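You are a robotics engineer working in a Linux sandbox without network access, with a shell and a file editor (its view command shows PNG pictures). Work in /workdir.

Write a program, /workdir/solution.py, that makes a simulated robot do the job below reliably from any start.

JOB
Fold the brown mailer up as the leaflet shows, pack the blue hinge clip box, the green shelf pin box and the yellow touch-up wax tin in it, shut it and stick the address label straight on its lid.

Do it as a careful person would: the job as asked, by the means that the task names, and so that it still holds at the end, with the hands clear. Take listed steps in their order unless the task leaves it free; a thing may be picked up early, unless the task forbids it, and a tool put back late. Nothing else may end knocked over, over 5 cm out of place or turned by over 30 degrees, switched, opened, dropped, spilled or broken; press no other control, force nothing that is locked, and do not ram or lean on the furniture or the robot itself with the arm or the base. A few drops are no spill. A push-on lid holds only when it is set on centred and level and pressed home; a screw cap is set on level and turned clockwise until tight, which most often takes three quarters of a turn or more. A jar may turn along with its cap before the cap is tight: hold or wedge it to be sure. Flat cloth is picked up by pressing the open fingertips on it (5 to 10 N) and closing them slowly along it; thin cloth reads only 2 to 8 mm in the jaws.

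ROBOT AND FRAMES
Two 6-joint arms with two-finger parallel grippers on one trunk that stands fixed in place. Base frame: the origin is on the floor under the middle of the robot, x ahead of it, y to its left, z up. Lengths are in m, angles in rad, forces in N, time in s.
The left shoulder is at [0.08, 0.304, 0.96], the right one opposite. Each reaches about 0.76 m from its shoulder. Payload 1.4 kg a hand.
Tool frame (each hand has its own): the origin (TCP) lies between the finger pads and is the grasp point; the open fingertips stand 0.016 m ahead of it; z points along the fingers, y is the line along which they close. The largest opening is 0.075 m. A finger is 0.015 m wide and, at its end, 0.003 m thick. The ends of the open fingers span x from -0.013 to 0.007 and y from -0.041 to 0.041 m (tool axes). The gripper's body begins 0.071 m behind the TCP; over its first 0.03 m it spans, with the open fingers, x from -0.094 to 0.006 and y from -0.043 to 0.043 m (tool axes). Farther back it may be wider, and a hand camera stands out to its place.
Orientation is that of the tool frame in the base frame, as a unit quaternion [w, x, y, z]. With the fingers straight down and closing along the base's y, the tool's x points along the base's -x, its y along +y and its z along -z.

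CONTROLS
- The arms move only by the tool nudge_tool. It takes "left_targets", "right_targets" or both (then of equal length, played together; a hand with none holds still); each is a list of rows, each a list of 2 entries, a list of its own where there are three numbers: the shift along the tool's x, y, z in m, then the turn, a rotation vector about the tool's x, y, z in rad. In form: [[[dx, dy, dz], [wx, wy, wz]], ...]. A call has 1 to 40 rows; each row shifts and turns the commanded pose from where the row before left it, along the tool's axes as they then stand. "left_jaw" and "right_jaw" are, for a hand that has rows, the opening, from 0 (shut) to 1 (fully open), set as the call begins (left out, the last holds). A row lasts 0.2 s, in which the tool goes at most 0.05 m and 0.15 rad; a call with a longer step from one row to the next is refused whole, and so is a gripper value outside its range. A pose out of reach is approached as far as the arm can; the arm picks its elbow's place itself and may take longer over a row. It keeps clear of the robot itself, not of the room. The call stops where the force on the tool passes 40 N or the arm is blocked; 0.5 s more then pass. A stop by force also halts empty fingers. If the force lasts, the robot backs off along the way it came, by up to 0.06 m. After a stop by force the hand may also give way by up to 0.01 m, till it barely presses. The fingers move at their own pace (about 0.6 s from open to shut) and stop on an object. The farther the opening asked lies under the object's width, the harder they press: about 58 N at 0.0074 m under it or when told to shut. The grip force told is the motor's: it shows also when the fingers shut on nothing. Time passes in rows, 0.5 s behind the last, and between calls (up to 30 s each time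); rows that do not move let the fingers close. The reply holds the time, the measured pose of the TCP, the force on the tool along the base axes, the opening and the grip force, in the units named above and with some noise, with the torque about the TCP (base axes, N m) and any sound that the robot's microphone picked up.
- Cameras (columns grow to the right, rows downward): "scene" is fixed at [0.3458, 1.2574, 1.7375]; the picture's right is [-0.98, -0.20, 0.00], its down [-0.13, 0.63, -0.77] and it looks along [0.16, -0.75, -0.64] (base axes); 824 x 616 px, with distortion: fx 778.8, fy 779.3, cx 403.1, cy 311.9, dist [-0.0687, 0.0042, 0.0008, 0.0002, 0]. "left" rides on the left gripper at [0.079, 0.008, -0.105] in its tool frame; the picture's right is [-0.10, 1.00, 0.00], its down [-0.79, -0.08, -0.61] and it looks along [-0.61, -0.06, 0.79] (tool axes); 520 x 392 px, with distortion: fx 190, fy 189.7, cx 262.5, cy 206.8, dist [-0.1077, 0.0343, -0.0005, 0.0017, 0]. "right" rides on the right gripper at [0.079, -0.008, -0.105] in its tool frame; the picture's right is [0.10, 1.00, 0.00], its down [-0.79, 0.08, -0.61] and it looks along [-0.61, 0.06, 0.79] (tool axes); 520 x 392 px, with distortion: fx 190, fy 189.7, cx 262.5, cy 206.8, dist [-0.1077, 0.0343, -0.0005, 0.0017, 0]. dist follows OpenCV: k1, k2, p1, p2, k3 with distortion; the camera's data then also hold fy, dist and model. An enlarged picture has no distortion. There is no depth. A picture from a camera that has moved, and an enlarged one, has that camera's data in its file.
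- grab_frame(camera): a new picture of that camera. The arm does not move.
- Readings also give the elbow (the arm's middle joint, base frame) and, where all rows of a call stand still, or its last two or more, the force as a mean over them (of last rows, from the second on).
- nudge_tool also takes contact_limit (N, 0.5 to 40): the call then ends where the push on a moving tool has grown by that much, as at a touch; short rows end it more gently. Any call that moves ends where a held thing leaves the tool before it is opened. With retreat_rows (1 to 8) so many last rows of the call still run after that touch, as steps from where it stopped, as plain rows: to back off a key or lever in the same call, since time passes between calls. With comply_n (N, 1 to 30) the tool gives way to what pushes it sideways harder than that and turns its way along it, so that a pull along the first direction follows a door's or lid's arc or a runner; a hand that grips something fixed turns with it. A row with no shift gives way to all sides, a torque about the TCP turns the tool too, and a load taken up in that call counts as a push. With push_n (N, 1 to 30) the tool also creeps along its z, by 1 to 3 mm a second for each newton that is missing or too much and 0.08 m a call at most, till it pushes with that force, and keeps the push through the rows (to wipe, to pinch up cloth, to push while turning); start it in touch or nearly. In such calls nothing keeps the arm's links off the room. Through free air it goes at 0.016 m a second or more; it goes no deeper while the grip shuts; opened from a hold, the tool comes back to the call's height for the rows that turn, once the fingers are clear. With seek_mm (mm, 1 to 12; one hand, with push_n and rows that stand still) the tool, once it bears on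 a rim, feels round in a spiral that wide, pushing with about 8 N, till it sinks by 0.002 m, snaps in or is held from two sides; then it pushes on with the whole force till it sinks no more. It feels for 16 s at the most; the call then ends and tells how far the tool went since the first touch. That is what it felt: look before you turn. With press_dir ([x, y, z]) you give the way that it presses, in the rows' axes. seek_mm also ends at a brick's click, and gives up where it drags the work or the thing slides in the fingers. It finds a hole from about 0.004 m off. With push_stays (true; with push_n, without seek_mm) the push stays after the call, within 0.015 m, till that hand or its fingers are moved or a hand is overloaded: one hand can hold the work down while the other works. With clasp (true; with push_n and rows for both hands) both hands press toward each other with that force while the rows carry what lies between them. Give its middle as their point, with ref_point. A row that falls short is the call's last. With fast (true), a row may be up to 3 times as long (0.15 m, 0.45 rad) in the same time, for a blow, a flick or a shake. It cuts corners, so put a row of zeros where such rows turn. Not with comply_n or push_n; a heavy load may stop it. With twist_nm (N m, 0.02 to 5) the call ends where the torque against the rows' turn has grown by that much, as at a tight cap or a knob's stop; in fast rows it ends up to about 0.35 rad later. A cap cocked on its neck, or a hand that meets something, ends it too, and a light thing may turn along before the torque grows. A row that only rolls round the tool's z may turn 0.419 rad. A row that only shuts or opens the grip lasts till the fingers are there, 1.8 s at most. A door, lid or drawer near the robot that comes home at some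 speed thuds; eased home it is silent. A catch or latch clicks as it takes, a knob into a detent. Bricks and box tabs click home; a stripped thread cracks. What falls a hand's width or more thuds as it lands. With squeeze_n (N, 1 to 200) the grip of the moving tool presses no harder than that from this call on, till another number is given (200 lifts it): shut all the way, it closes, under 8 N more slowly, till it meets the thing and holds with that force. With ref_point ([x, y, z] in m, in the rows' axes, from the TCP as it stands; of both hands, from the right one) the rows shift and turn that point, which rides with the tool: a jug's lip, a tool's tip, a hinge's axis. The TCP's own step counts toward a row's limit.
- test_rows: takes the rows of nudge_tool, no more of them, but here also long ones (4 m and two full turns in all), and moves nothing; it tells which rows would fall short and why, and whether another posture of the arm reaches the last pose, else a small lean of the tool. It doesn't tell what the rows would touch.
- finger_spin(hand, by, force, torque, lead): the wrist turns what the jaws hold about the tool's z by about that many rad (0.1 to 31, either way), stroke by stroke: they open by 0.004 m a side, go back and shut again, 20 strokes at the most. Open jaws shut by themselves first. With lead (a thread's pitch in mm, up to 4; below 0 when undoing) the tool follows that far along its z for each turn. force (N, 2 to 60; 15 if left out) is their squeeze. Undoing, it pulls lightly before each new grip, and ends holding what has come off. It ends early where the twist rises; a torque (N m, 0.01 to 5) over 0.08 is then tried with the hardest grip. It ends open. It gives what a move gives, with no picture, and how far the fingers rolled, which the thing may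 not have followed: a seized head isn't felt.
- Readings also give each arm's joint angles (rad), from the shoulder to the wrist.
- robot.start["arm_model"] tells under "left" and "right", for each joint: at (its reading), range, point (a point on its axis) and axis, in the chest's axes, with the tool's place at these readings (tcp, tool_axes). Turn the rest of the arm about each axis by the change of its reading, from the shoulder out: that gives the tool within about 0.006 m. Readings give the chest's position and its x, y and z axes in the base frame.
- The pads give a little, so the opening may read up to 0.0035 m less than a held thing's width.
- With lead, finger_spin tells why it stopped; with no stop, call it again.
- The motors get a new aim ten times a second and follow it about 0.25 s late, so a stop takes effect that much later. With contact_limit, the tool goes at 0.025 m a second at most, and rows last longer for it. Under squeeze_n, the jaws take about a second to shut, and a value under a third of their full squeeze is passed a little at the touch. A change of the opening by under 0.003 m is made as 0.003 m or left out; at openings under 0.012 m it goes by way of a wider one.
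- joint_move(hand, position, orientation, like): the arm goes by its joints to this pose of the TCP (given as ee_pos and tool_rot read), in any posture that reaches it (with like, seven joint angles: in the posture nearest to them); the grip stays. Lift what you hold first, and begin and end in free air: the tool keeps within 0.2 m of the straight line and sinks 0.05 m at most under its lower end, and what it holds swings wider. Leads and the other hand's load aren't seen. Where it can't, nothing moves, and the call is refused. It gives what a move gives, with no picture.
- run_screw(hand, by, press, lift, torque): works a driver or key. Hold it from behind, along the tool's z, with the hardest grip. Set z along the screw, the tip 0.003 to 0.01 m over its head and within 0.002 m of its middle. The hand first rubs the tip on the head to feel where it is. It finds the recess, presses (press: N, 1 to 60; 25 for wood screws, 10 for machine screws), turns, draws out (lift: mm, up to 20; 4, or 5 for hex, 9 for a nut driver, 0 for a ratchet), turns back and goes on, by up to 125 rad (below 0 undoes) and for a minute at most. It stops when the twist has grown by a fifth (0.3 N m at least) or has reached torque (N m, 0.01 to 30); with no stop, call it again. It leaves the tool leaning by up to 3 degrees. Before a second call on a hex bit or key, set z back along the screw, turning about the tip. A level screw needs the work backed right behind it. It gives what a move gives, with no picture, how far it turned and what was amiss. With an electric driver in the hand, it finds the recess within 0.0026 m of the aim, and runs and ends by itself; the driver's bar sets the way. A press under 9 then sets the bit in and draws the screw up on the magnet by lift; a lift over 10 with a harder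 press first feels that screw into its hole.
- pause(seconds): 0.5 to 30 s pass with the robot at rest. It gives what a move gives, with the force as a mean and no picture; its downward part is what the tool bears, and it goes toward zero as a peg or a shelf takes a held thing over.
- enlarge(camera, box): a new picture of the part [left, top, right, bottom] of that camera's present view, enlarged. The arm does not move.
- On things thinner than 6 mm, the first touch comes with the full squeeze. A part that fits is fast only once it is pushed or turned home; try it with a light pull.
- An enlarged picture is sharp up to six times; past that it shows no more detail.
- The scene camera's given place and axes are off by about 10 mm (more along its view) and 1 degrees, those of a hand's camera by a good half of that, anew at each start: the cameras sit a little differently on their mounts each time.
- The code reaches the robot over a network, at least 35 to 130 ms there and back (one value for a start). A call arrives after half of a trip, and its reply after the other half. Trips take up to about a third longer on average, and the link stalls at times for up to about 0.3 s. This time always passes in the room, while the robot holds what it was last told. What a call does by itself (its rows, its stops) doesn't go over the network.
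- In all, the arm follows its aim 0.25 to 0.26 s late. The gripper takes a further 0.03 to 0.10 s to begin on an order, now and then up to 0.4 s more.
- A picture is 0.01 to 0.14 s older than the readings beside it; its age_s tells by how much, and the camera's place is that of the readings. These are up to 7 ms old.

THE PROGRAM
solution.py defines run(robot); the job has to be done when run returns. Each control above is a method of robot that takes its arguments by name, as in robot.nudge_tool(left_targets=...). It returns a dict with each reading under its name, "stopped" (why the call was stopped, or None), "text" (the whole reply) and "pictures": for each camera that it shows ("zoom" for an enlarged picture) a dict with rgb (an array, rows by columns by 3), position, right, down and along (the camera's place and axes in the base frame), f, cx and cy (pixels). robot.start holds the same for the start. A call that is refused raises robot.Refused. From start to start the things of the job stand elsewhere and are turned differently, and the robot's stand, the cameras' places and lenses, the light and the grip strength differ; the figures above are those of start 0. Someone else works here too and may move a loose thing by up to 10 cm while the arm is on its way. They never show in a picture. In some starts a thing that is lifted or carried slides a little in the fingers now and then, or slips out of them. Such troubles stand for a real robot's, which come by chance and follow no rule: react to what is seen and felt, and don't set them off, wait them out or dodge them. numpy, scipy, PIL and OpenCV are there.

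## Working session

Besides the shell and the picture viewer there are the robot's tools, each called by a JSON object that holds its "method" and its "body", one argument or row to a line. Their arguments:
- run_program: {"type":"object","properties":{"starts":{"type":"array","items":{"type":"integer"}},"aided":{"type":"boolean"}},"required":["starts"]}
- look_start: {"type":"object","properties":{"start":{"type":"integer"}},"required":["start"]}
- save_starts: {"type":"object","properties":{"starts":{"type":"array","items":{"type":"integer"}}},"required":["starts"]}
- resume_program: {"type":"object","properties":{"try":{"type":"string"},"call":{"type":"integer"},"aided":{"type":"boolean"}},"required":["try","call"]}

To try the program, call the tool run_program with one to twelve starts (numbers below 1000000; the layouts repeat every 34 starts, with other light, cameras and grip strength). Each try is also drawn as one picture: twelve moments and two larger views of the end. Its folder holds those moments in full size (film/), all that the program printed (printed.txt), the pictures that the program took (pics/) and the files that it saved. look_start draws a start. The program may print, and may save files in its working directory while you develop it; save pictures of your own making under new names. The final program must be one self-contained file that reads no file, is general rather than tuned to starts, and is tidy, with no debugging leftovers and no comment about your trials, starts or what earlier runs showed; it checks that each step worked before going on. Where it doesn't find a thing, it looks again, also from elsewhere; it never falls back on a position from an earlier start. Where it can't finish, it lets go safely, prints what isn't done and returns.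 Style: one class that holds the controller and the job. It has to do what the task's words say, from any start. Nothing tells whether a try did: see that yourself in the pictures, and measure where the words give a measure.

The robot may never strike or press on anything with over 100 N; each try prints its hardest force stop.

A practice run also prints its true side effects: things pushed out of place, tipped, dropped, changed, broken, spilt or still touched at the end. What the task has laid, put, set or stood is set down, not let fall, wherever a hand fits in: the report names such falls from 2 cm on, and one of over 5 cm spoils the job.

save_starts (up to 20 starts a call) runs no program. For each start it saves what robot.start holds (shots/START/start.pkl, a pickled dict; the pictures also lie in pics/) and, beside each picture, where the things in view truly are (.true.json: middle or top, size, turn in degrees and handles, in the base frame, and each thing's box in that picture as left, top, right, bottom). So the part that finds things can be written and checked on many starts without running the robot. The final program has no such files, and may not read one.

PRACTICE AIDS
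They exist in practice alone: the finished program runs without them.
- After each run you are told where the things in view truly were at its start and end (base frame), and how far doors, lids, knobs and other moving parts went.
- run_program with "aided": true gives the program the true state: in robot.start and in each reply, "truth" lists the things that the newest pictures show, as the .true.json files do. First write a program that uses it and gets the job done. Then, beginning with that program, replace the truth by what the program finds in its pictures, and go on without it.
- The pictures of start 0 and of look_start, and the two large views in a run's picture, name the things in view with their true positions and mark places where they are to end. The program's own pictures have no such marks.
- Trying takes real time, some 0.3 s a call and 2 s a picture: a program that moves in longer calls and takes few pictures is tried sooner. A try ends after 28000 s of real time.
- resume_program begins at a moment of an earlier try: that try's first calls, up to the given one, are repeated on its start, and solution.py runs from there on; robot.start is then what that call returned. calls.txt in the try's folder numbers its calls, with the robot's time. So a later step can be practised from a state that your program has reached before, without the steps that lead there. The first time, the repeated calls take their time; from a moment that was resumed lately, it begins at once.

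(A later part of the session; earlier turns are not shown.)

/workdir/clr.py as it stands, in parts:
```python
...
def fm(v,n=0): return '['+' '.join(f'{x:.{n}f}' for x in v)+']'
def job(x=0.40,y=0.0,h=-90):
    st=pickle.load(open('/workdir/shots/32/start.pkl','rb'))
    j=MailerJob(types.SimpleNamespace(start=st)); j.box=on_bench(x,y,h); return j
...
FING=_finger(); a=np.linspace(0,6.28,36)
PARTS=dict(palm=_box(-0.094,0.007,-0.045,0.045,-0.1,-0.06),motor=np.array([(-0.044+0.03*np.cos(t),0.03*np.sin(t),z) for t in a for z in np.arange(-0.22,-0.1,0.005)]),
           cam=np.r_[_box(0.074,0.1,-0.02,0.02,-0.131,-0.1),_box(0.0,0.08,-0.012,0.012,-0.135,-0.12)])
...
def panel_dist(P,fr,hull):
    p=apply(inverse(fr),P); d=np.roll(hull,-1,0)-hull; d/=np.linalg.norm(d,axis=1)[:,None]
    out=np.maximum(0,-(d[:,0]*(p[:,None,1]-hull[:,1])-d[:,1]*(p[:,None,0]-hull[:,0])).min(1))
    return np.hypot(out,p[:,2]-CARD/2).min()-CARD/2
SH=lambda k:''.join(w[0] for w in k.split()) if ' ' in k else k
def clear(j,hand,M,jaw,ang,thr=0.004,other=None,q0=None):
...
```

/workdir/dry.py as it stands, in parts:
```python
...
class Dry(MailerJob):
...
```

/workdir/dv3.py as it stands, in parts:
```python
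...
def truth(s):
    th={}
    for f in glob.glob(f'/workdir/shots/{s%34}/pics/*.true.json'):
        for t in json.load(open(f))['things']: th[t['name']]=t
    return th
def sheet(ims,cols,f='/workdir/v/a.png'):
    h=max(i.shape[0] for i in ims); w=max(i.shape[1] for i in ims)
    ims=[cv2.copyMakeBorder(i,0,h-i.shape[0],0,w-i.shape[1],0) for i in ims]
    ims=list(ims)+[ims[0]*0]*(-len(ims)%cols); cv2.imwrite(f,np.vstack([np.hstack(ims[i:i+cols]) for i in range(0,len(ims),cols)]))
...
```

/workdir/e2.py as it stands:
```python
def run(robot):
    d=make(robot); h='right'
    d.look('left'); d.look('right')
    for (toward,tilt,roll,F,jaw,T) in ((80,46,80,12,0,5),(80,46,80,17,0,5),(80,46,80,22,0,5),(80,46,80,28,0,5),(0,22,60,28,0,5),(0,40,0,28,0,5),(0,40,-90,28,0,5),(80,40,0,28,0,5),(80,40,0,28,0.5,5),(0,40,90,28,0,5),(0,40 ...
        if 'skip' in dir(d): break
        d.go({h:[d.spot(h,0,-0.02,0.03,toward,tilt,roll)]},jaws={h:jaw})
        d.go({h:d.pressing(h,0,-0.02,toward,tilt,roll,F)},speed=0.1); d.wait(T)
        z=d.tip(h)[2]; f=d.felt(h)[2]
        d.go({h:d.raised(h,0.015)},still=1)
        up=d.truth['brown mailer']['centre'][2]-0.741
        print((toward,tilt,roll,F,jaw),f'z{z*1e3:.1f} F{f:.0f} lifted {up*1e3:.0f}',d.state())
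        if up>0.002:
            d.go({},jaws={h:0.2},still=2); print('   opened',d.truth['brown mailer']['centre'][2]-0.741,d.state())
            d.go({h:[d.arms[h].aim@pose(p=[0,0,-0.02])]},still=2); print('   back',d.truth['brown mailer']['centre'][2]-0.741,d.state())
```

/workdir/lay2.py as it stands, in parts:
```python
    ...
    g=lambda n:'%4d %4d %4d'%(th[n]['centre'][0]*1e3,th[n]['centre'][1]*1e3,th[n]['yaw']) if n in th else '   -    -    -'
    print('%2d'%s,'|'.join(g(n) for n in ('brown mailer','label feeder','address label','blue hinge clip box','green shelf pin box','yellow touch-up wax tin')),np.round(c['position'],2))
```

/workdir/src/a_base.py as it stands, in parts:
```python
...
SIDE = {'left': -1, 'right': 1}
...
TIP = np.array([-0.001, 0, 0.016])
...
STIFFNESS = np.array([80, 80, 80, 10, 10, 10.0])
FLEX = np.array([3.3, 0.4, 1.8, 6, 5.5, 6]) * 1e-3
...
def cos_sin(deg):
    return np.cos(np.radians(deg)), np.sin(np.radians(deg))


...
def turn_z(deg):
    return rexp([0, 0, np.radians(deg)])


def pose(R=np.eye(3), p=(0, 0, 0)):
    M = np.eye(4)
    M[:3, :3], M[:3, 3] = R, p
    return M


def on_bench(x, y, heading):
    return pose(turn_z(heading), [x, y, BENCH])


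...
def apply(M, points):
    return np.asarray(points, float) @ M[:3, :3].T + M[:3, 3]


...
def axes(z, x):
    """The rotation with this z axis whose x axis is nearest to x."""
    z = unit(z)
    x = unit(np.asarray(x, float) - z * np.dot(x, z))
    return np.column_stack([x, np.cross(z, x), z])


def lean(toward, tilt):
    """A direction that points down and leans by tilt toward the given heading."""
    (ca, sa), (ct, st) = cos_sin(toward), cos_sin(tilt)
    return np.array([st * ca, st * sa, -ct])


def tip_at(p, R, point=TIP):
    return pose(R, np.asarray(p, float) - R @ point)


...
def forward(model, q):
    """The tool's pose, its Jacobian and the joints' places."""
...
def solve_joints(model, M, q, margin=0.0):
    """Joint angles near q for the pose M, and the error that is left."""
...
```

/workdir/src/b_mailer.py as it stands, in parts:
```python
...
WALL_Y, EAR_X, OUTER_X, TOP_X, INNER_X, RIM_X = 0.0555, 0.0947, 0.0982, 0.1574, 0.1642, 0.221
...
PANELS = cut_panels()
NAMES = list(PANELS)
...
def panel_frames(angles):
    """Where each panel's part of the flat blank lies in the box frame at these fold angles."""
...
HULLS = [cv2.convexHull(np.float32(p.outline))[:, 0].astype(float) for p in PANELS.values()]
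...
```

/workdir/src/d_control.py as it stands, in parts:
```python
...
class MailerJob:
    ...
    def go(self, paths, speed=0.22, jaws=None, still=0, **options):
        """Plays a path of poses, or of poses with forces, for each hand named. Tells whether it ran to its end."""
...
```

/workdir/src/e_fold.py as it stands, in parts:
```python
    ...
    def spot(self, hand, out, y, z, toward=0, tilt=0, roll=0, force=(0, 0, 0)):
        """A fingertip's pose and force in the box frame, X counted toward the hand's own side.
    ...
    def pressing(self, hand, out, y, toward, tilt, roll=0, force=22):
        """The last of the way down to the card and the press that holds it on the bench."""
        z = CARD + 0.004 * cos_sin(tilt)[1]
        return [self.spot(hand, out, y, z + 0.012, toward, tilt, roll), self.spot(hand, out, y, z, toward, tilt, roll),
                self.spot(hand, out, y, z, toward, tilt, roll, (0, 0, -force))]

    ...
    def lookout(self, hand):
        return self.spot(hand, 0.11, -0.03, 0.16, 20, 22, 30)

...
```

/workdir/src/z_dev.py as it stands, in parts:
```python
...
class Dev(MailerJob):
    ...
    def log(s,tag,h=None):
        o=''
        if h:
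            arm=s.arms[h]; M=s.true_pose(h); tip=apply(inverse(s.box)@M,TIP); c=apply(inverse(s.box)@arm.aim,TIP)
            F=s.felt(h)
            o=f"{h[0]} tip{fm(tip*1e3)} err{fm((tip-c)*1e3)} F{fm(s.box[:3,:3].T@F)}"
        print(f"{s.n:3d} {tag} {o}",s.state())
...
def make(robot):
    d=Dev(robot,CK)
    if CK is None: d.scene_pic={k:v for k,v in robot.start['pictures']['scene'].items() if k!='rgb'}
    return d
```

```bash
cd /workdir
cat > t1.py <<'E'
exec(open('/workdir/dry.py').read())
for y0,ph in ((0.0,0),(0.13,12)):
  D=Dry(0.40,y0,-90+ph,angles={'back wall':84},thr=0.005); print(y0)
  for H in ((-0.03,0.025,55,42,(0,-0.82,-0.57)),(-0.02,0.025,40,42,(0,-0.82,-0.57)),(-0.02,0.025,20,45,(0,-1,0)),(-0.02,0.025,30,45,(0,-1,0))):
    Hp=D.pressing('right',*H,force=16)[-1]; print(H,clear(D,'right',Hp,0,{'back wall':84,'front wall':150}),'|',clear(D,'right',Hp,0,{'back wall':84,'front wall':100}).split('tilt')[1])
    for a,att in ((0,(0.04,0,20,-90)),(0,(0.05,0,30,-90)),(60,(0.05,0,30,-90)),(90,(0.055,15,35,-85)),(150,(0.065,30,40,-80))):
        c,s=cos_sin(a); r=0.059 if a<90 else 0.048
        P=D.spot('left',att[0],-WALL_Y-r*c-0.0025*(s+(a==0)),r*s*(1 if a>80 else 0.9)-0.004*c*(a>90),*att[1:],force=(0,8 if a<50 else 4,0))
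        print('    ',a,att,clear(D,'left',P,0,{'back wall':84,'front wall':a},other=(Hp,0)))
E
python3 t1.py
```

```text
0.0
(-0.03, 0.025, 55, 42, (0, -0.82, -0.57)) q[41 41 115 -18 94 32] m56@2  w[382 -21 933] tilt42 tipP-bench:2 tipM-bench:1 finP-fw:1 finP-lid:0 finM-fw:0 finM-lid:-1 palm-lid:-1 | 42 tipP-bench:2 tipM-bench:1 finP-lid:0 finM-lid:-1 palm-lid:-1
     0 (0.04, 0, 20, -90) q[35 28 139 1 74 118] m-2@5 IKERR31 w[315 121 904] tilt20 tipP-bench:-2 tipM-bench:-2 finP-bench:7 finM-bench:7 other:33 JUMP
     0 (0.05, 0, 30, -90) q[29 31 145 -11 64 118] m-2@5 IKERR15 w[317 160 887] tilt30 tipP-bench:-3 tipM-bench:-3 finP-bench:3 finM-bench:3 other:51 JUMP
     60 (0.05, 0, 30, -90) q[26 23 137 6 63 118] m-1@5 IKERR4 w[347 162 932] tilt30 tipP-fw:1 tipM-fw:-1 finP-fw:1 finP-lfe:3 finM-fw:-1 finM-lfe:1 other:40
     90 (0.055, 15, 35, -85) q[22 24 139 -6 63 109] m8@5  w[357 178 930] tilt35 tipP-fw:-0 tipM-fw:-1 finP-fw:-1 finP-lfe:-1 finM-fw:-1 finM-lfe:-1 other:29
     150 (0.065, 30, 40, -80) q[19 32 139 -23 65 99] m18@5  w[374 191 910] tilt40 tipP-fw:-1 tipM-fw:-1 finP-fw:2 finP-lfe:3 finM-fw:2 finM-lfe:3 other:31
(-0.02, 0.025, 40, 42, (0, -0.82, -0.57)) q[35 41 115 -17 80 28] m56@2  w[408 -55 929] tilt42 tipP-bench:2 tipM-bench:1 finP-lid:-1 finM-bw:3 finM-lid:-1 palm-lid:-1 | 42 tipP-bench:2 tipM-bench:1 finP-lid:-1 finM-bw:3 finM-lid:-1 palm-lid:-1
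     0 (0.04, 0, 20, -90) q[35 28 139 1 74 118] m-2@5 IKERR31 w[315 121 904] tilt20 tipP-bench:-2 tipM-bench:-2 finP-bench:7 finM-bench:7 other:56 JUMP
     0 (0.05, 0, 30, -90) q[29 31 145 -11 64 118] m-2@5 IKERR15 w[317 160 887] tilt30 tipP-bench:-3 tipM-bench:-3 finP-bench:3 finM-bench:3 other:72 JUMP
     60 (0.05, 0, 30, -90) q[26 23 137 6 63 118] m-1@5 IKERR4 w[347 162 932] tilt30 tipP-fw:1 tipM-fw:-1 finP-fw:1 finP-lfe:3 finM-fw:-1 finM-lfe:1 other:63
     90 (0.055, 15, 35, -85) q[22 24 139 -6 63 109] m8@5  w[357 178 930] tilt35 tipP-fw:-0 tipM-fw:-1 finP-fw:-1 finP-lfe:-1 finM-fw:-1 finM-lfe:-1 other:48
     150 (0.065, 30, 40, -80) q[19 32 139 -23 65 99] m18@5  w[374 191 910] tilt40 tipP-fw:-1 tipM-fw:-1 finP-fw:2 finP-lfe:3 finM-fw:2 finM-lfe:3 other:49
(-0.02, 0.025, 20, 45, (0, -1, 0)) q[28 47 109 -13 62 43] m60@4  w[451 -93 906] tilt45 tipP-bench:5 tipM-bench:3 finP-bw:-1 finP-lid:-1 finM-bw:-1 finM-lid:-1 palm-fw:1 palm-bw:-1 palm-lid:-1 palm-rbe:1 palm-rw:-1 motor-lid:-1 motor-rw:2 | 45 tipP-bench:5 tipM-bench:3 finP-bw:-1 finP-lid:-1 finM-bw:-1 finM-lid:-1 palm-bw:-1 palm-lid:-1 palm-rbe:1 palm-rw:-1 motor-lid:-1 motor-rw:2
     0 (0.04, 0, 20, -90) q[35 28 139 1 74 118] m-2@5 IKERR31 w[315 121 904] tilt20 tipP-bench:-2 tipM-bench:-2 finP-bench:7 finM-bench:7 other:49 JUMP
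     0 (0.05, 0, 30, -90) q[29 31 145 -11 64 118] m-2@5 IKERR15 w[317 160 887] tilt30 tipP-bench:-3 tipM-bench:-3 finP-bench:3 finM-bench:3 other:80 JUMP
     60 (0.05, 0, 30, -90) q[26 23 137 6 63 118] m-1@5 IKERR4 w[347 162 932] tilt30 tipP-fw:1 tipM-fw:-1 finP-fw:1 finP-lfe:3 finM-fw:-1 finM-lfe:1 other:79
     90 (0.055, 15, 35, -85) q[22 24 139 -6 63 109] m8@5  w[357 178 930] tilt35 tipP-fw:-0 tipM-fw:-1 finP-fw:-1 finP-lfe:-1 finM-fw:-1 finM-lfe:-1 other:78
     150 (0.065, 30, 40, -80) q[19 32 139 -23 65 99] m18@5  w[374 191 910] tilt40 tipP-fw:-1 tipM-fw:-1 finP-fw:2 finP-lfe:3 finM-fw:2 finM-lfe:3 other:55
(-0.02, 0.025, 30, 45, (0, -1, 0)) q[30 44 115 -20 69 46] m56@2  w[427 -87 912] tilt45 tipP-bench:4 tipM-bench:2 finP-bw:-1 finP-lid:-1 finM-fw:0 finM-bw:-1 finM-lid:-1 palm-fw:-1 palm-bw:-1 palm-lid:-1 palm-rw:-1 | 45 tipP-bench:4 tipM-bench:2 finP-bw:-1 finP-lid:-1 finM-bw:-1 finM-lid:-1 palm-bw:-1 palm-lid:-1 palm-rw:-1
     0 (0.04, 0, 20, -90) q[35 28 139 1 74 118] m-2@5 IKERR31 w[315 121 904] tilt20 tipP-bench:-2 tipM-bench:-2 finP-bench:7 finM-bench:7 other:46 JUMP
     0 (0.05, 0, 30, -90) q[29 31 145 -11 64 118] m-2@5 IKERR15 w[317 160 887] tilt30 tipP-bench:-3 tipM-bench:-3 finP-bench:3 finM-bench:3 other:75 JUMP
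     60 (0.05, 0, 30, -90) q[26 23 137 6 63 118] m-1@5 IKERR4 w[347 162 932] tilt30 tipP-fw:1 tipM-fw:-1 finP-fw:1 finP-lfe:3 finM-fw:-1 finM-lfe:1 other:65
     90 (0.055, 15, 35, -85) q[22 24 139 -6 63 109] m8@5  w[357 178 930] tilt35 tipP-fw:-0 tipM-fw:-1 finP-fw:-1 finP-lfe:-1 finM-fw:-1 finM-lfe:-1 other:70
     150 (0.065, 30, 40, -80) q[19 32 139 -23 65 99] m18@5  w[374 191 910] tilt40 tipP-fw:-1 tipM-fw:-1 finP-fw:2 finP-lfe:3 finM-fw:2 finM-lfe:3 other:53
0.13
(-0.03, 0.025, 55, 42, (0, -0.82, -0.57)) q[51 55 84 -2 93 31] m56@1  w[388 105 933] tilt42 tipP-bench:2 tipM-bench:1 finP-fw:1 finP-lid:0 finM-fw:0 finM-lid:-1 palm-lid:-1 | 42 tipP-bench:2 tipM-bench:1 finP-lid:0 finM-lid:-1 palm-lid:-1
     0 (0.04, 0, 20, -90) q[16 20 155 -5 72 118] m-2@5 IKERR4 w[293 235 903] tilt20 tipP-bench:-2 tipM-bench:-2 finP-bench:7 finM-bench:7 other:33 JUMP
     0 (0.05, 0, 30, -90) q[6 26 159 -14 62 111] m5@5  w[287 276 883] tilt30 tipP-bench:-3 tipM-bench:-3 finP-bench:3 finM-bench:3 other:51
     60 (0.05, 0, 30, -90) q[4 14 151 6 61 108] m9@5  w[317 284 928] tilt30 tipP-fw:1 tipM-fw:-1 finP-fw:1 finP-lfe:3 finM-fw:-1 finM-lfe:1 other:40
     90 (0.055, 15, 35, -85) q[-0 16 152 -6 59 98] m19@5  w[323 302 927] tilt35 tipP-fw:-0 tipM-fw:-1 finP-fw:-1 finP-lfe:-1 finM-fw:-1 finM-lfe:-1 other:29
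     150 (0.065, 30, 40, -80) q[-4 26 151 -25 60 88] m24@2  w[337 318 907] tilt40 tipP-fw:-1 tipM-fw:-1 finP-fw:2 finP-lfe:3 finM-fw:2 finM-lfe:3 other:31
(-0.02, 0.025, 40, 42, (0, -0.82, -0.57)) q[46 56 84 -1 80 27] m55@1  w[419 78 929] tilt42 tipP-bench:2 tipM-bench:1 finP-lid:-1 finM-bw:3 finM-lid:-1 palm-lid:-1 | 42 tipP-bench:2 tipM-bench:1 finP-lid:-1 finM-bw:3 finM-lid:-1 palm-lid:-1
     0 (0.04, 0, 20, -90) q[16 20 155 -5 72 118] m-2@5 IKERR4 w[293 235 903] tilt20 tipP-bench:-2 tipM-bench:-2 finP-bench:7 finM-bench:7 other:56 JUMP
     0 (0.05, 0, 30, -90) q[6 26 159 -14 62 111] m5@5  w[287 276 883] tilt30 tipP-bench:-3 tipM-bench:-3 finP-bench:3 finM-bench:3 other:72
     60 (0.05, 0, 30, -90) q[4 14 151 6 61 108] m9@5  w[317 284 928] tilt30 tipP-fw:1 tipM-fw:-1 finP-fw:1 finP-lfe:3 finM-fw:-1 finM-lfe:1 other:63
     90 (0.055, 15, 35, -85) q[-0 16 152 -6 59 98] m19@5  w[323 302 927] tilt35 tipP-fw:-0 tipM-fw:-1 finP-fw:-1 finP-lfe:-1 finM-fw:-1 finM-lfe:-1 other:48
     150 (0.065, 30, 40, -80) q[-4 26 151 -25 60 88] m24@2  w[337 318 907] tilt40 tipP-fw:-1 tipM-fw:-1 finP-fw:2 finP-lfe:3 finM-fw:2 finM-lfe:3 other:49
(-0.02, 0.025, 20, 45, (0, -1, 0)) q[41 62 76 5 62 44] m49@1  w[469 49 906] tilt45 tipP-bench:5 tipM-bench:3 finP-bw:-1 finP-lid:-1 finM-bw:-1 finM-lid:-1 palm-fw:1 palm-bw:-1 palm-lid:-1 palm-rbe:1 palm-rw:-1 motor-lid:-1 motor-rw:2 | 45 tipP-bench:5 tipM-bench:3 finP-bw:-1 finP-lid:-1 finM-bw:-1 finM-lid:-1 palm-bw:-1 palm-lid:-1 palm-rbe:1 palm-rw:-1 motor-lid:-1 motor-rw:2
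     0 (0.04, 0, 20, -90) q[16 20 155 -5 72 118] m-2@5 IKERR4 w[293 235 903] tilt20 tipP-bench:-2 tipM-bench:-2 finP-bench:7 finM-bench:7 other:49 JUMP
     0 (0.05, 0, 30, -90) q[6 26 159 -14 62 111] m5@5  w[287 276 883] tilt30 tipP-bench:-3 tipM-bench:-3 finP-bench:3 finM-bench:3 other:80
     60 (0.05, 0, 30, -90) q[4 14 151 6 61 108] m9@5  w[317 284 928] tilt30 tipP-fw:1 tipM-fw:-1 finP-fw:1 finP-lfe:3 finM-fw:-1 finM-lfe:1 other:79
     90 (0.055, 15, 35, -85) q[-0 16 152 -6 59 98] m19@5  w[323 302 927] tilt35 tipP-fw:-0 tipM-fw:-1 finP-fw:-1 finP-lfe:-1 finM-fw:-1 finM-lfe:-1 other:78
     150 (0.065, 30, 40, -80) q[-4 26 151 -25 60 88] m24@2  w[337 318 907] tilt40 tipP-fw:-1 tipM-fw:-1 finP-fw:2 finP-lfe:3 finM-fw:2 finM-lfe:3 other:55
(-0.02, 0.025, 30, 45, (0, -1, 0)) q[42 58 84 -3 70 46] m53@1  w[444 51 912] tilt45 tipP-bench:4 tipM-bench:2 finP-bw:-1 finP-lid:-1 finM-fw:0 finM-bw:-1 finM-lid:-1 palm-fw:-1 palm-bw:-1 palm-lid:-1 palm-rw:-1 | 45 tipP-bench:4 tipM-bench:2 finP-bw:-1 finP-lid:-1 finM-bw:-1 finM-lid:-1 palm-bw:-1 palm-lid:-1 palm-rw:-1
     0 (0.04, 0, 20, -90) q[16 20 155 -5 72 118] m-2@5 IKERR4 w[293 235 903] tilt20 tipP-bench:-2 tipM-bench:-2 finP-bench:7 finM-bench:7 other:46 JUMP
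     0 (0.05, 0, 30, -90) q[6 26 159 -14 62 111] m5@5  w[287 276 883] tilt30 tipP-bench:-3 tipM-bench:-3 finP-bench:3 finM-bench:3 other:75
     60 (0.05, 0, 30, -90) q[4 14 151 6 61 108] m9@5  w[317 284 928] tilt30 tipP-fw:1 tipM-fw:-1 finP-fw:1 finP-lfe:3 finM-fw:-1 finM-lfe:1 other:65
     90 (0.055, 15, 35, -85) q[-0 16 152 -6 59 98] m19@5  w[323 302 927] tilt35 tipP-fw:-0 tipM-fw:-1 finP-fw:-1 finP-lfe:-1 finM-fw:-1 finM-lfe:-1 other:70
     150 (0.065, 30, 40, -80) q[-4 26 151 -25 60 88] m24@2  w[337 318 907] tilt40 tipP-fw:-1 tipM-fw:-1 finP-fw:2 finP-lfe:3 finM-fw:2 finM-lfe:3 other:53
```

```bash
cd /workdir && cat > t1.py <<'E'
exec(open('/workdir/dv3.py').read())
ims=[]
for s in range(34):
    T=truth(s); im=np.full((300,400,3),255,np.uint8); k=280
    def px(P): P=np.atleast_2d(P); return np.int32(np.c_[215-P[:,1]*k+30,290-(P[:,0]-0.05)*k])
    m=T['brown mailer']; B=on_bench(*m['centre'][:2],m['yaw'])
    for p in PANELS.values(): cv2.polylines(im,[px(apply(B,np.c_[p.outline,np.zeros(len(p.outline))]))],True,(60,120,170))
    for n,c in (('blue hinge clip box',(255,0,0)),('green shelf pin box',(0,160,0)),('yellow touch-up wax tin',(0,200,230)),('label feeder',(0,0,0)),('address label',(180,0,180))):
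        if n in T:
            t=T[n]; a,b=np.array(t['size'][:2])/2; cv2.polylines(im,[px(apply(on_bench(*t['centre'][:2],t['yaw']),[[a,b,0],[-a,b,0],[-a,-b,0],[a,-b,0]]))],True,c,2)
    for y in(-0.4,-0.2,0,0.2,0.4,0.6): cv2.line(im,*map(tuple,px([[0.1,y],[0.9,y]]).tolist()),(220,220,220))
    for x in(0.2,0.4,0.6,0.8): cv2.line(im,*map(tuple,px([[x,-0.5],[x,0.7]]).tolist()),(220,220,220))
    cv2.putText(im,str(s),(20,75),0,0.7,(0,0,255),2); ims.append(cv2.resize(im[45:260,40:390],None,fx=0.75,fy=0.75,interpolation=cv2.INTER_AREA))
sheet(ims,6)
E
python3 t1.py
```

```text
(no output)
```

View /workdir/v/a.png

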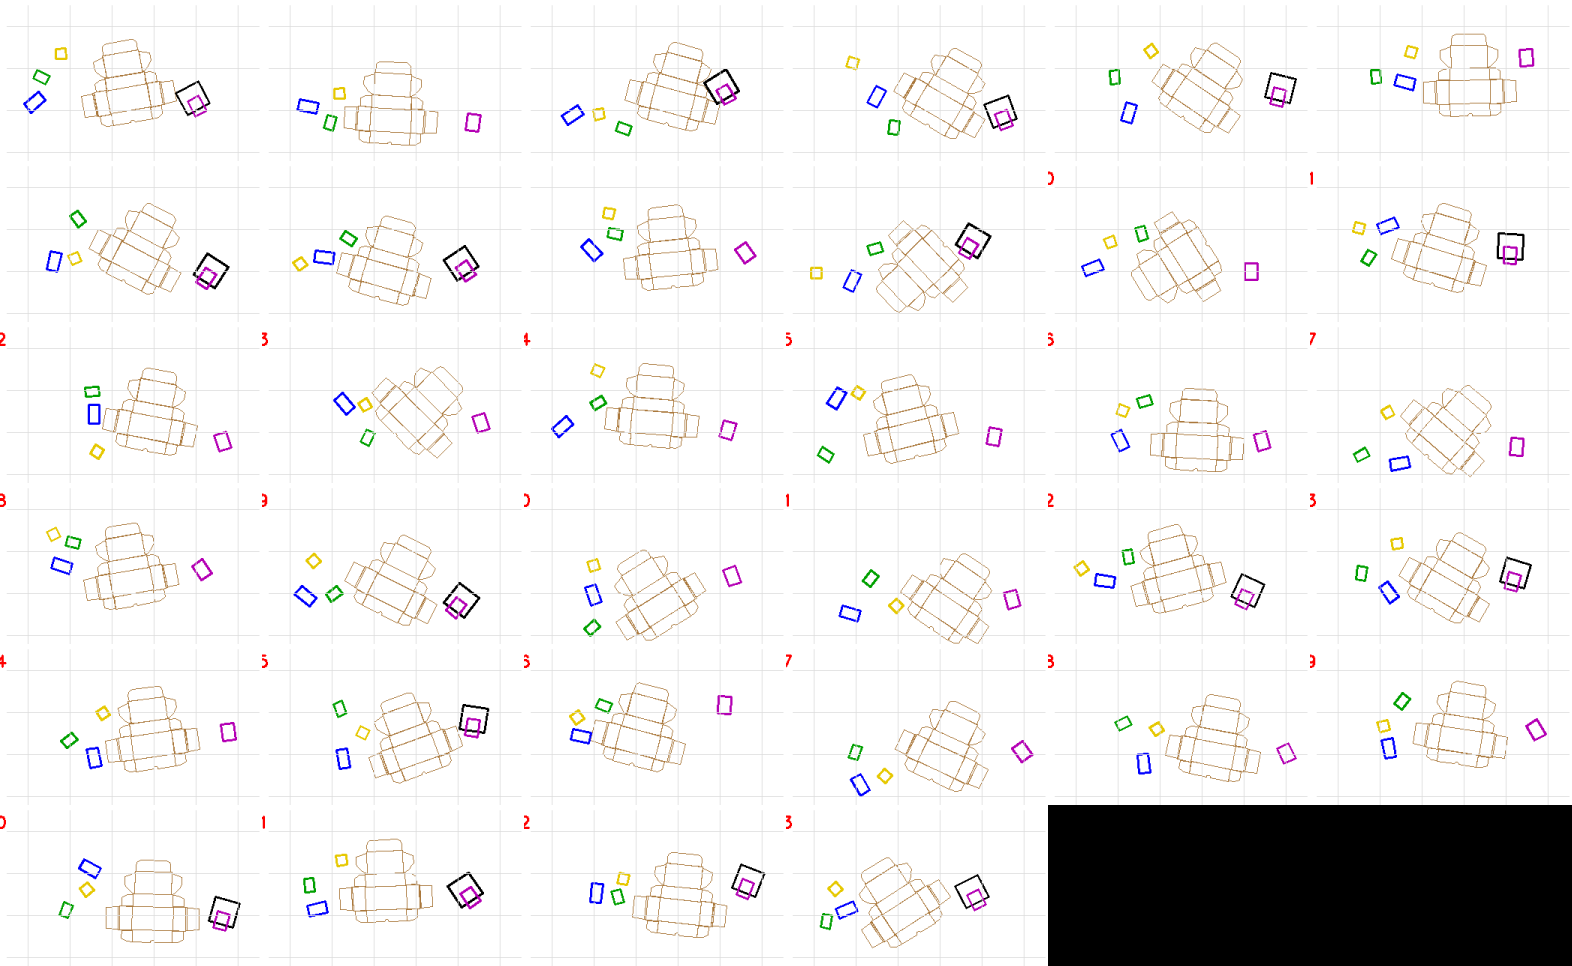

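```bash
cd /workdir && cat > e2.py <<'E'
def run(robot):
    d=make(robot); h='left'
    d.go({h:[d.spot(h,0.03,0.03,0.19,60,40,0)]})
    for y,z in((0.09,0.185),(0.12,0.17),(0.15,0.14),(0.17,0.11)):
        d.go({h:[d.spot(h,0.03,y,z,70,40,0)]},speed=0.06,still=1); d.log('lid',h)
    d.go({h:[d.spot(h,0.03,0.12,0.17,70,40,0),d.spot(h,0.03,0.03,0.19,60,40,0),d.lookout(h)]},speed=0.1,still=1); d.log('off',h)
    h='right'; a=d.arms[h].aim
    d.go({h:[a,a@pose(p=[0,0,-0.008])]},speed=0.05); d.log('back',h)
    d.go({h:[a@pose(p=[0,0,-0.012])]},jaws={h:0.15},still=1); d.log('open',h)
    d.go({h:[a@pose(p=[0,0,-0.05])]},still=1); d.log('away',h)
E
./mk e2.py 37 bpushed
```

```text
resume 037_start32 call 68
```

{"method": "resume_program", "body": {
  "try": "037_start32",
  "call": 68,
  "aided": true
}}

```text
start 32: the program ran to its end; ended at 138 s after 9 calls; force stops 0; side effects: none; picture: runs/039_start32/film.png
truly, at the start (base frame, m): brown mailer middle [0.418, -0.009, 0.741], turned -96.0 degrees; blue hinge clip box middle [0.505, 0.387, 0.749], turned 174.0 degrees; brown mailer inside top [0.422, -0.01, 0.743], turned -96.0 degrees; green shelf pin box middle [0.487, 0.286, 0.748], turned 15.0 degrees; yellow touch-up wax tin middle [0.572, 0.26, 0.748], turned -102.0 degrees; address label middle [0.525, -0.321, 0.815], turned -111.0 degrees; brown mailer left front ear middle [0.347, 0.118, 0.741], turned to -0.0 degrees (shut 90.0, open 0.0); brown mailer left inner wall middle [0.438, 0.183, 0.741], turned to 0.0 degrees (shut 90.0, open 0.0); brown mailer left wall top middle [0.434, 0.151, 0.741], turned to 0.0 degrees (shut 90.0, open 0.0); brown mailer right inner wall middle [0.399, -0.202, 0.741], turned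 to 0.0 degrees (shut 90.0, open 0.0); brown mailer left outer wall middle [0.431, 0.118, 0.741], turned to -0.0 degrees (shut 90.0, open 0.0); label feeder middle [0.565, -0.336, 0.777], turned -111.0 degrees; brown mailer right wall top middle [0.403, -0.17, 0.741], turned to 0.0 degrees (shut 90.0, open 0.0); brown mailer right front ear middle [0.323, -0.12, 0.741], turned to -0.0 degrees (shut 90.0, open 0.0); brown mailer front wall middle [0.334, -0.001, 0.741], turned to 0.0 degrees (shut 90.0, open 0.0); brown mailer left back ear middle [0.513, 0.101, 0.741], turned to 0.0 degrees (shut 90.0, open 0.0)
truly, at the end (base frame, m): brown mailer middle [0.397, 0.002, 0.742], turned -92.0 degrees; blue hinge clip box middle [0.505, 0.387, 0.749], turned 174.0 degrees; brown mailer inside top [0.401, 0.001, 0.743], turned -92.0 degrees; green shelf pin box middle [0.476, 0.285, 0.748], turned -3.0 degrees; yellow touch-up wax tin middle [0.577, 0.258, 0.748], turned -98.0 degrees; address label middle [0.525, -0.321, 0.815], turned -111.0 degrees; brown mailer front wall middle [0.313, 0.004, 0.742], turned to 1.3 degrees (shut 90.0, open 0.0); brown mailer left front ear middle [0.318, 0.124, 0.742], turned to 0.6 degrees (shut 90.0, open 0.0); brown mailer right front ear middle [0.31, -0.115, 0.742], turned to 0.0 degrees (shut 90.0, open 0.0); brown mailer back wall middle [0.466, -0.001, 0.768], turned to 64.4 degrees (shut 90.0, open 0.0); brown mailer left outer wall middle [0.402, 0.129, 0.742], turned to 0.4 degrees (shut 90.0, open 0.0); brown mailer left lid wing middle [0.506, 0.107, 0.844], turned to 1.1 degrees (shut 90.0, open 0.0); brown mailer right outer wall middle [0.393, -0.126, 0.742], turned to -0.0 degrees (shut 90.0, open 0.0); brown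 mailer left back ear middle [0.47, 0.119, 0.766], turned to -2.3 degrees (shut 90.0, open 0.0); brown mailer left wall top middle [0.403, 0.162, 0.742], turned to 0.3 degrees (shut 90.0, open 0.0); brown mailer lid middle [0.502, -0.002, 0.843], turned to -0.5 degrees (shut 90.0, open 0.0)
truly, parts that move: brown mailer left front ear turns from 90 (shut) to 0 (open) degrees: -0 at the start, -0 to 0.6 on the way, 0.6 at the end; brown mailer left inner wall turns from 90 (shut) to 0 (open) degrees: 0 at the start, 0 to 0 on the way, -0 at the end; brown mailer left wall top turns from 90 (shut) to 0 (open) degrees: 0 at the start, 0 to 0.4 on the way, 0.3 at the end; brown mailer right inner wall turns from 90 (shut) to 0 (open) degrees: 0 at the start, 0 to 0 on the way, 0 at the end; brown mailer left outer wall turns from 90 (shut) to 0 (open) degrees: -0 at the start, -0 to 0.5 on the way, 0.4 at the end; brown mailer right wall top turns from 90 (shut) to 0 (open) degrees: 0 at the start, 0 to 0.4 on the way, 0.4 at the end; brown mailer right front ear turns from 90 (shut) to 0 (open) degrees: -0 at the start, -0 to -0 on the way, 0 at the end; brown mailer front wall turns from 90 (shut) to 0 (open) degrees: 0 at the start, 0 to 1.3 on the way, 1.3 at the end
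 70 lid l tip[-30 88 182] err[-0 -2 -3] F[-1 -1 2] bw=79 lbe=-2 dbox[-4 -1 0]
 71 lid l tip[-31 117 166] err[-1 -3 -4] F[-0 -0 1] bw=69 dbox[-4 -1 0]
 72 lid l tip[-30 148 138] err[0 -2 -2] F[-0 -0 0] bw=56 dbox[-4 -1 0]
 73 lid l tip[-29 168 110] err[1 -2 -0] F[-0 -0 0] bw=44 lid=-2 dbox[-4 -1 0]
 74 off l tip[-111 -31 157] err[-1 -1 -3] F[-0 -0 1] bw=62 lbe=-2 rbe=-5 dbox[-4 -1 0]
 75 back r tip[-6 -38 12] err[4 1 0] F[-1 1 -1] bw=62 lbe=-2 rbe=-5 dbox[-1 -4 -1] tilt2
 76 open r tip[-7 -41 17] err[2 1 3] F[-0 0 -1] bw=64 lbe=-2 rbe=-5 dbox[-3 -8 -1]
 77 away r tip[-7 -68 42] err[-3 1 1] F[0 -0 0] bw=64 lbe=-2 dbox[-3 -8 -1]
```

```bash
cd /workdir
cat > opt.py <<'E'
exec(open('/workdir/dry.py').read())
import itertools
def coarse(P,s):
    _,i=np.unique(np.round(P/s).astype(int),axis=0,return_index=True); return P[i]
FC=np.r_[coarse(FING[FING[:,2]>-0.02],0.003),coarse(FING[FING[:,2]<=-0.02],0.007),FING[(FING[:,0]>0.0059)&(FING[:,1]>0.002)][::3]]
BODYC=coarse(np.vstack(list(PARTS.values())),0.012)
def tool_cloud(jaw,skip):
    F=FC+[0,jaw*0.0375,0]; F=np.r_[F,F*[1,-1,1]]; return F[F[:,2]<TIP[2]-skip],BODYC
def sdist(P,ang,skip=()):
    fr=panel_frames(ang); return min([(panel_dist(P,fr[n],h),SH(n)) for n,h in zip(NAMES,HULLS) if SH(n) not in skip and (abs(fr[n][2,2])<0.9999 or fr[n][2,3]>0.002)]+[(9,'')])
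BOXES=[(0.40,0.0,-90),(0.40,0.13,-77)]
JOBS=[job(*b) for b in BOXES]
def raw(j,hand,out,y,z,toward,tilt,roll):
    flip=np.array([SIDE[hand],1,1]); cam=turn_z(roll)@[0,-1,0]
    return tip_at(flip*[out,y,z],axes(lean(180-toward,tilt)*flip,cam*flip))
def arm_margin(hand,M,F=(0,0,0)):
    o=[]
    for j in JOBS:
        m=j.arms[hand].model; W=j.box@M; Fw=j.box[:3,:3]@(np.array([SIDE[hand],1,1])*F)
        q,e=solve_joints(m,W,np.radians([-SIDE[hand]*-20,35,115,0,65,0]))
        if e>1e-3: o.append((-0.01-e,'IK')); continue
        qc=q+forward(m,q)[1].T@np.r_[Fw,np.cross(W[:3,:3]@TIP,Fw)]*(1/STIFFNESS+FLEX); Mc,_,Wc=forward(m,qc)
        mg=np.minimum(np.minimum(q,qc)-m.limits[:,0],m.limits[:,1]-np.maximum(q,qc)); mg[2]=min(mg[2],q[2]-0.6); o.append((mg.min()*0.057*1.5,f'q{mg.argmin()}'))
        o+=[((np.hypot(max(p[0]-0.12,0),max(p[2]-0.836,0))-r)*0.7,'B'+k) for k,p,r in(('w3',Wc[3],0.098),('w4',Wc[4],0.104),('cam',apply(Mc,[0.087,0,-0.118]),0.06),('palm',apply(Mc,[-0.09,0,-0.08]),0.1))]
    return min(o)
def rate(hand,tip,att,angs,jaw=0,skip=0.025,touch=(),others=(),F=(0,0,0),floor=-9,xmax=None):
    M=raw(None,hand,*tip,*att); f,b=tool_cloud(jaw,skip); f,b=apply(M,f),apply(M,b); P=np.r_[f,b]
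    r=[(P[:,2].min()-0.003,'bench')]
    if xmax: r.append((xmax-(P[P[:,2]<0.085][:,0]*SIDE[hand]).max(),'xmax'))
    for T in others: r.append((T.query(P)[0].min()-0.01,'other'))
    if min(r)[0]<floor: return min(r)
    for a in angs:
        r+=[sdist(f,a,touch),sdist(b,a)]
        if min(r)[0]<floor: return min(r)
    return min(r+[arm_margin(hand,M,F)])
def tree(hand,tips_atts,jaw=0):
    P=np.vstack(tool_cloud(jaw,0)); return cKDTree(np.vstack([apply(raw(None,hand,*t),P) for t in tips_atts]))
def search(hand,tips,angs,towards,tilts,rolls,top=3,**k):
    R=[]; fl=-9
    for t,att in itertools.product(tips,itertools.product(towards,tilts,rolls)):
        v=rate(hand,t,att,angs,floor=fl,**k); R.append((v,t,att)); R.sort(key=lambda r:-r[0][0]); R=R[:top]
        if len(R)==top: fl=R[-1][0][0]
    print(' | '.join(f"{v[0]*1e3:.0f}{v[1]} {fm(np.array(t)*1e3) if len(tips)>1 else ''}{tuple(map(int,a))}" for v,t,a in R)); return R
E
cat > t1.py <<'E'
exec(open('/workdir/opt.py').read())
import time; t=time.time()
A=[{'back wall':84,'front wall':a} for a in (150,120)]
for x in(-0.02,0.02,0.05):
  search('right',[(x,y,0.006) for y in(0.02,0.03)],A,range(0,91,15),(10,20,30,40),range(-90,111,20),F=(0,-4,-16),skip=0.015)
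print(time.time()-t)
E
python3 t1.py
```

```text
9lid [-20 30 6](45, 20, 90) | 8fw [-20 30 6](30, 30, 90) | 6fw [-20 20 6](30, 20, 90)
10fw [20 30 6](60, 20, 90) | 9fw [20 30 6](90, 20, 90) | 9fw [20 30 6](75, 20, 90)
10fw [50 30 6](60, 20, 90) | 9fw [50 20 6](60, 10, 90) | 9fw [50 30 6](90, 20, 90)
7.181752681732178
```

```bash
cd /workdir && cat > t1.py <<'E'
exec(open('/workdir/opt.py').read())
A=[{'back wall':84,'front wall':a} for a in (150,120)]
search('right',[(0,y,0.006) for y in(0.02,0.03)],A,range(0,61,10),(35,40),range(70,111,10),F=(0,-4,-16),skip=0.015)
for H in((0.0,0.028,0.006,25,35,90),):
  T=tree('right',[H])
  for X in(0.02,0.035,0.05):
    print(X)
    for a in (0,90,150):
        c,s=cos_sin(a); r=0.059 if a<90 else 0.048
        tip=(X,-WALL_Y-r*c-0.004*(s+(a==0)),r*s-0.004*c*(a>90)+0.003*(a==0))
        search('left',[tip],[{'back wall':84,'front wall':a}],(0,) if a==0 else (0,15,30,45),(10,20,25,30,35,40),(90,) if a==0 else (70,80,90,100),F=(0,8 if a==0 else 4,0),skip=0.025,others=[T],touch=('fw',) if a==90 else ())
E
python3 t1.py
```

```text
5fw [0 30 6](20, 40, 80) | 5rfe [0 30 6](30, 35, 80) | 4lid [0 20 6](10, 35, 90)
0.02
10other (0, 10, 90) | 8other (0, 20, 90) | 7other (0, 40, 90)
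7other (45, 40, 100) | 6other (45, 40, 90) | 2other (45, 40, 80)
-8other (45, 40, 80) | -8other (30, 40, 100) | -8other (45, 35, 100)
0.035
9other (0, 10, 90) | 8other (0, 25, 90) | 7other (0, 35, 90)
12other (45, 40, 100) | 9other (45, 40, 90) | 7other (30, 40, 100)
-8other (45, 40, 100) | -8other (45, 30, 100) | -8other (45, 40, 80)
0.05
10other (0, 40, 90) | 8other (0, 10, 90) | 8other (0, 35, 90)
17other (45, 40, 100) | 13other (30, 40, 100) | 12other (45, 35, 100)
-8other (45, 40, 100) | -8other (0, 40, 100) | -8other (30, 25, 100)
```

```bash
cd /workdir && cat > t1.py <<'E'
exec(open('/workdir/opt.py').read())
for H in((0.0,0.028,0.006,25,35,85),(0.02,0.028,0.006,30,30,90)):
  T=tree('right',[H]); print(H)
  for X in(0.025,0.045):
    for a in (90,120,150):
        c,s=cos_sin(a); r=0.048
        tip=(X,-WALL_Y-r*c-0.004*(s+(a==0)),r*s-0.004*c*(a>90)+0.003*(a==0)); print(X,a,end=' ')
        search('left',[tip],[{'back wall':84,'front wall':a}],(0,20,40,60,80),(25,35,45),range(-80,101,20),F=(0,4,-4*(a>130)),skip=0.025,others=[T],touch=('fw',) if a==90 else (),top=4)
E
python3 t1.py
```

```text
(0.0, 0.028, 0.006, 25, 35, 85)
0.025 90 26other (80, 45, 100) | 24q2 (60, 45, 100) | 23other (80, 45, 80) | 20other (60, 45, 80)
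0.025 120 4other (60, 45, -80) | 4other (80, 45, 100) | 3other (60, 45, -60) | 3other (60, 45, 100)
0.025 150 2lfe (40, 45, -80) | -1lw (20, 45, -40) | -1lbe (0, 45, -40) | -1lfe (0, 35, -80)
0.045 90 30other (80, 45, 100) | 24other (80, 45, 80) | 19q2 (60, 45, 80) | 17q2 (60, 45, 100)
0.045 120 12other (60, 45, -40) | 12other (60, 45, -60) | 10q2 (60, 45, -80) | 10other (80, 45, -60)
0.045 150 10other (60, 45, -80) | 9other (40, 45, -40) | 7fw (40, 45, -60) | 7fw (0, 25, -80)
(0.02, 0.028, 0.006, 30, 30, 90)
0.025 90 22other (80, 45, 100) | 20other (60, 45, 100) | 18other (80, 45, 80) | 17other (60, 45, 80)
0.025 120 4other (20, 45, -20) | 2other (40, 45, -20) | 2fw (40, 45, -80) | 2other (40, 45, -60)
0.025 150 3lfe (20, 35, -80) | 3other (60, 45, -80) | 2lfe (40, 45, -80) | 2other (20, 45, -20)
0.045 90 24other (80, 45, 100) | 19other (80, 45, -20) | 18other (80, 45, 80) | 17q2 (60, 45, 100)
0.045 120 14other (60, 45, -20) | 12fw (40, 45, 0) | 12fw (60, 45, -60) | 12fw (60, 45, -40)
0.045 150 15other (40, 45, 0) | 14fw (60, 45, -80) | 14fw (40, 45, -20) | 12other (60, 45, -60)
```

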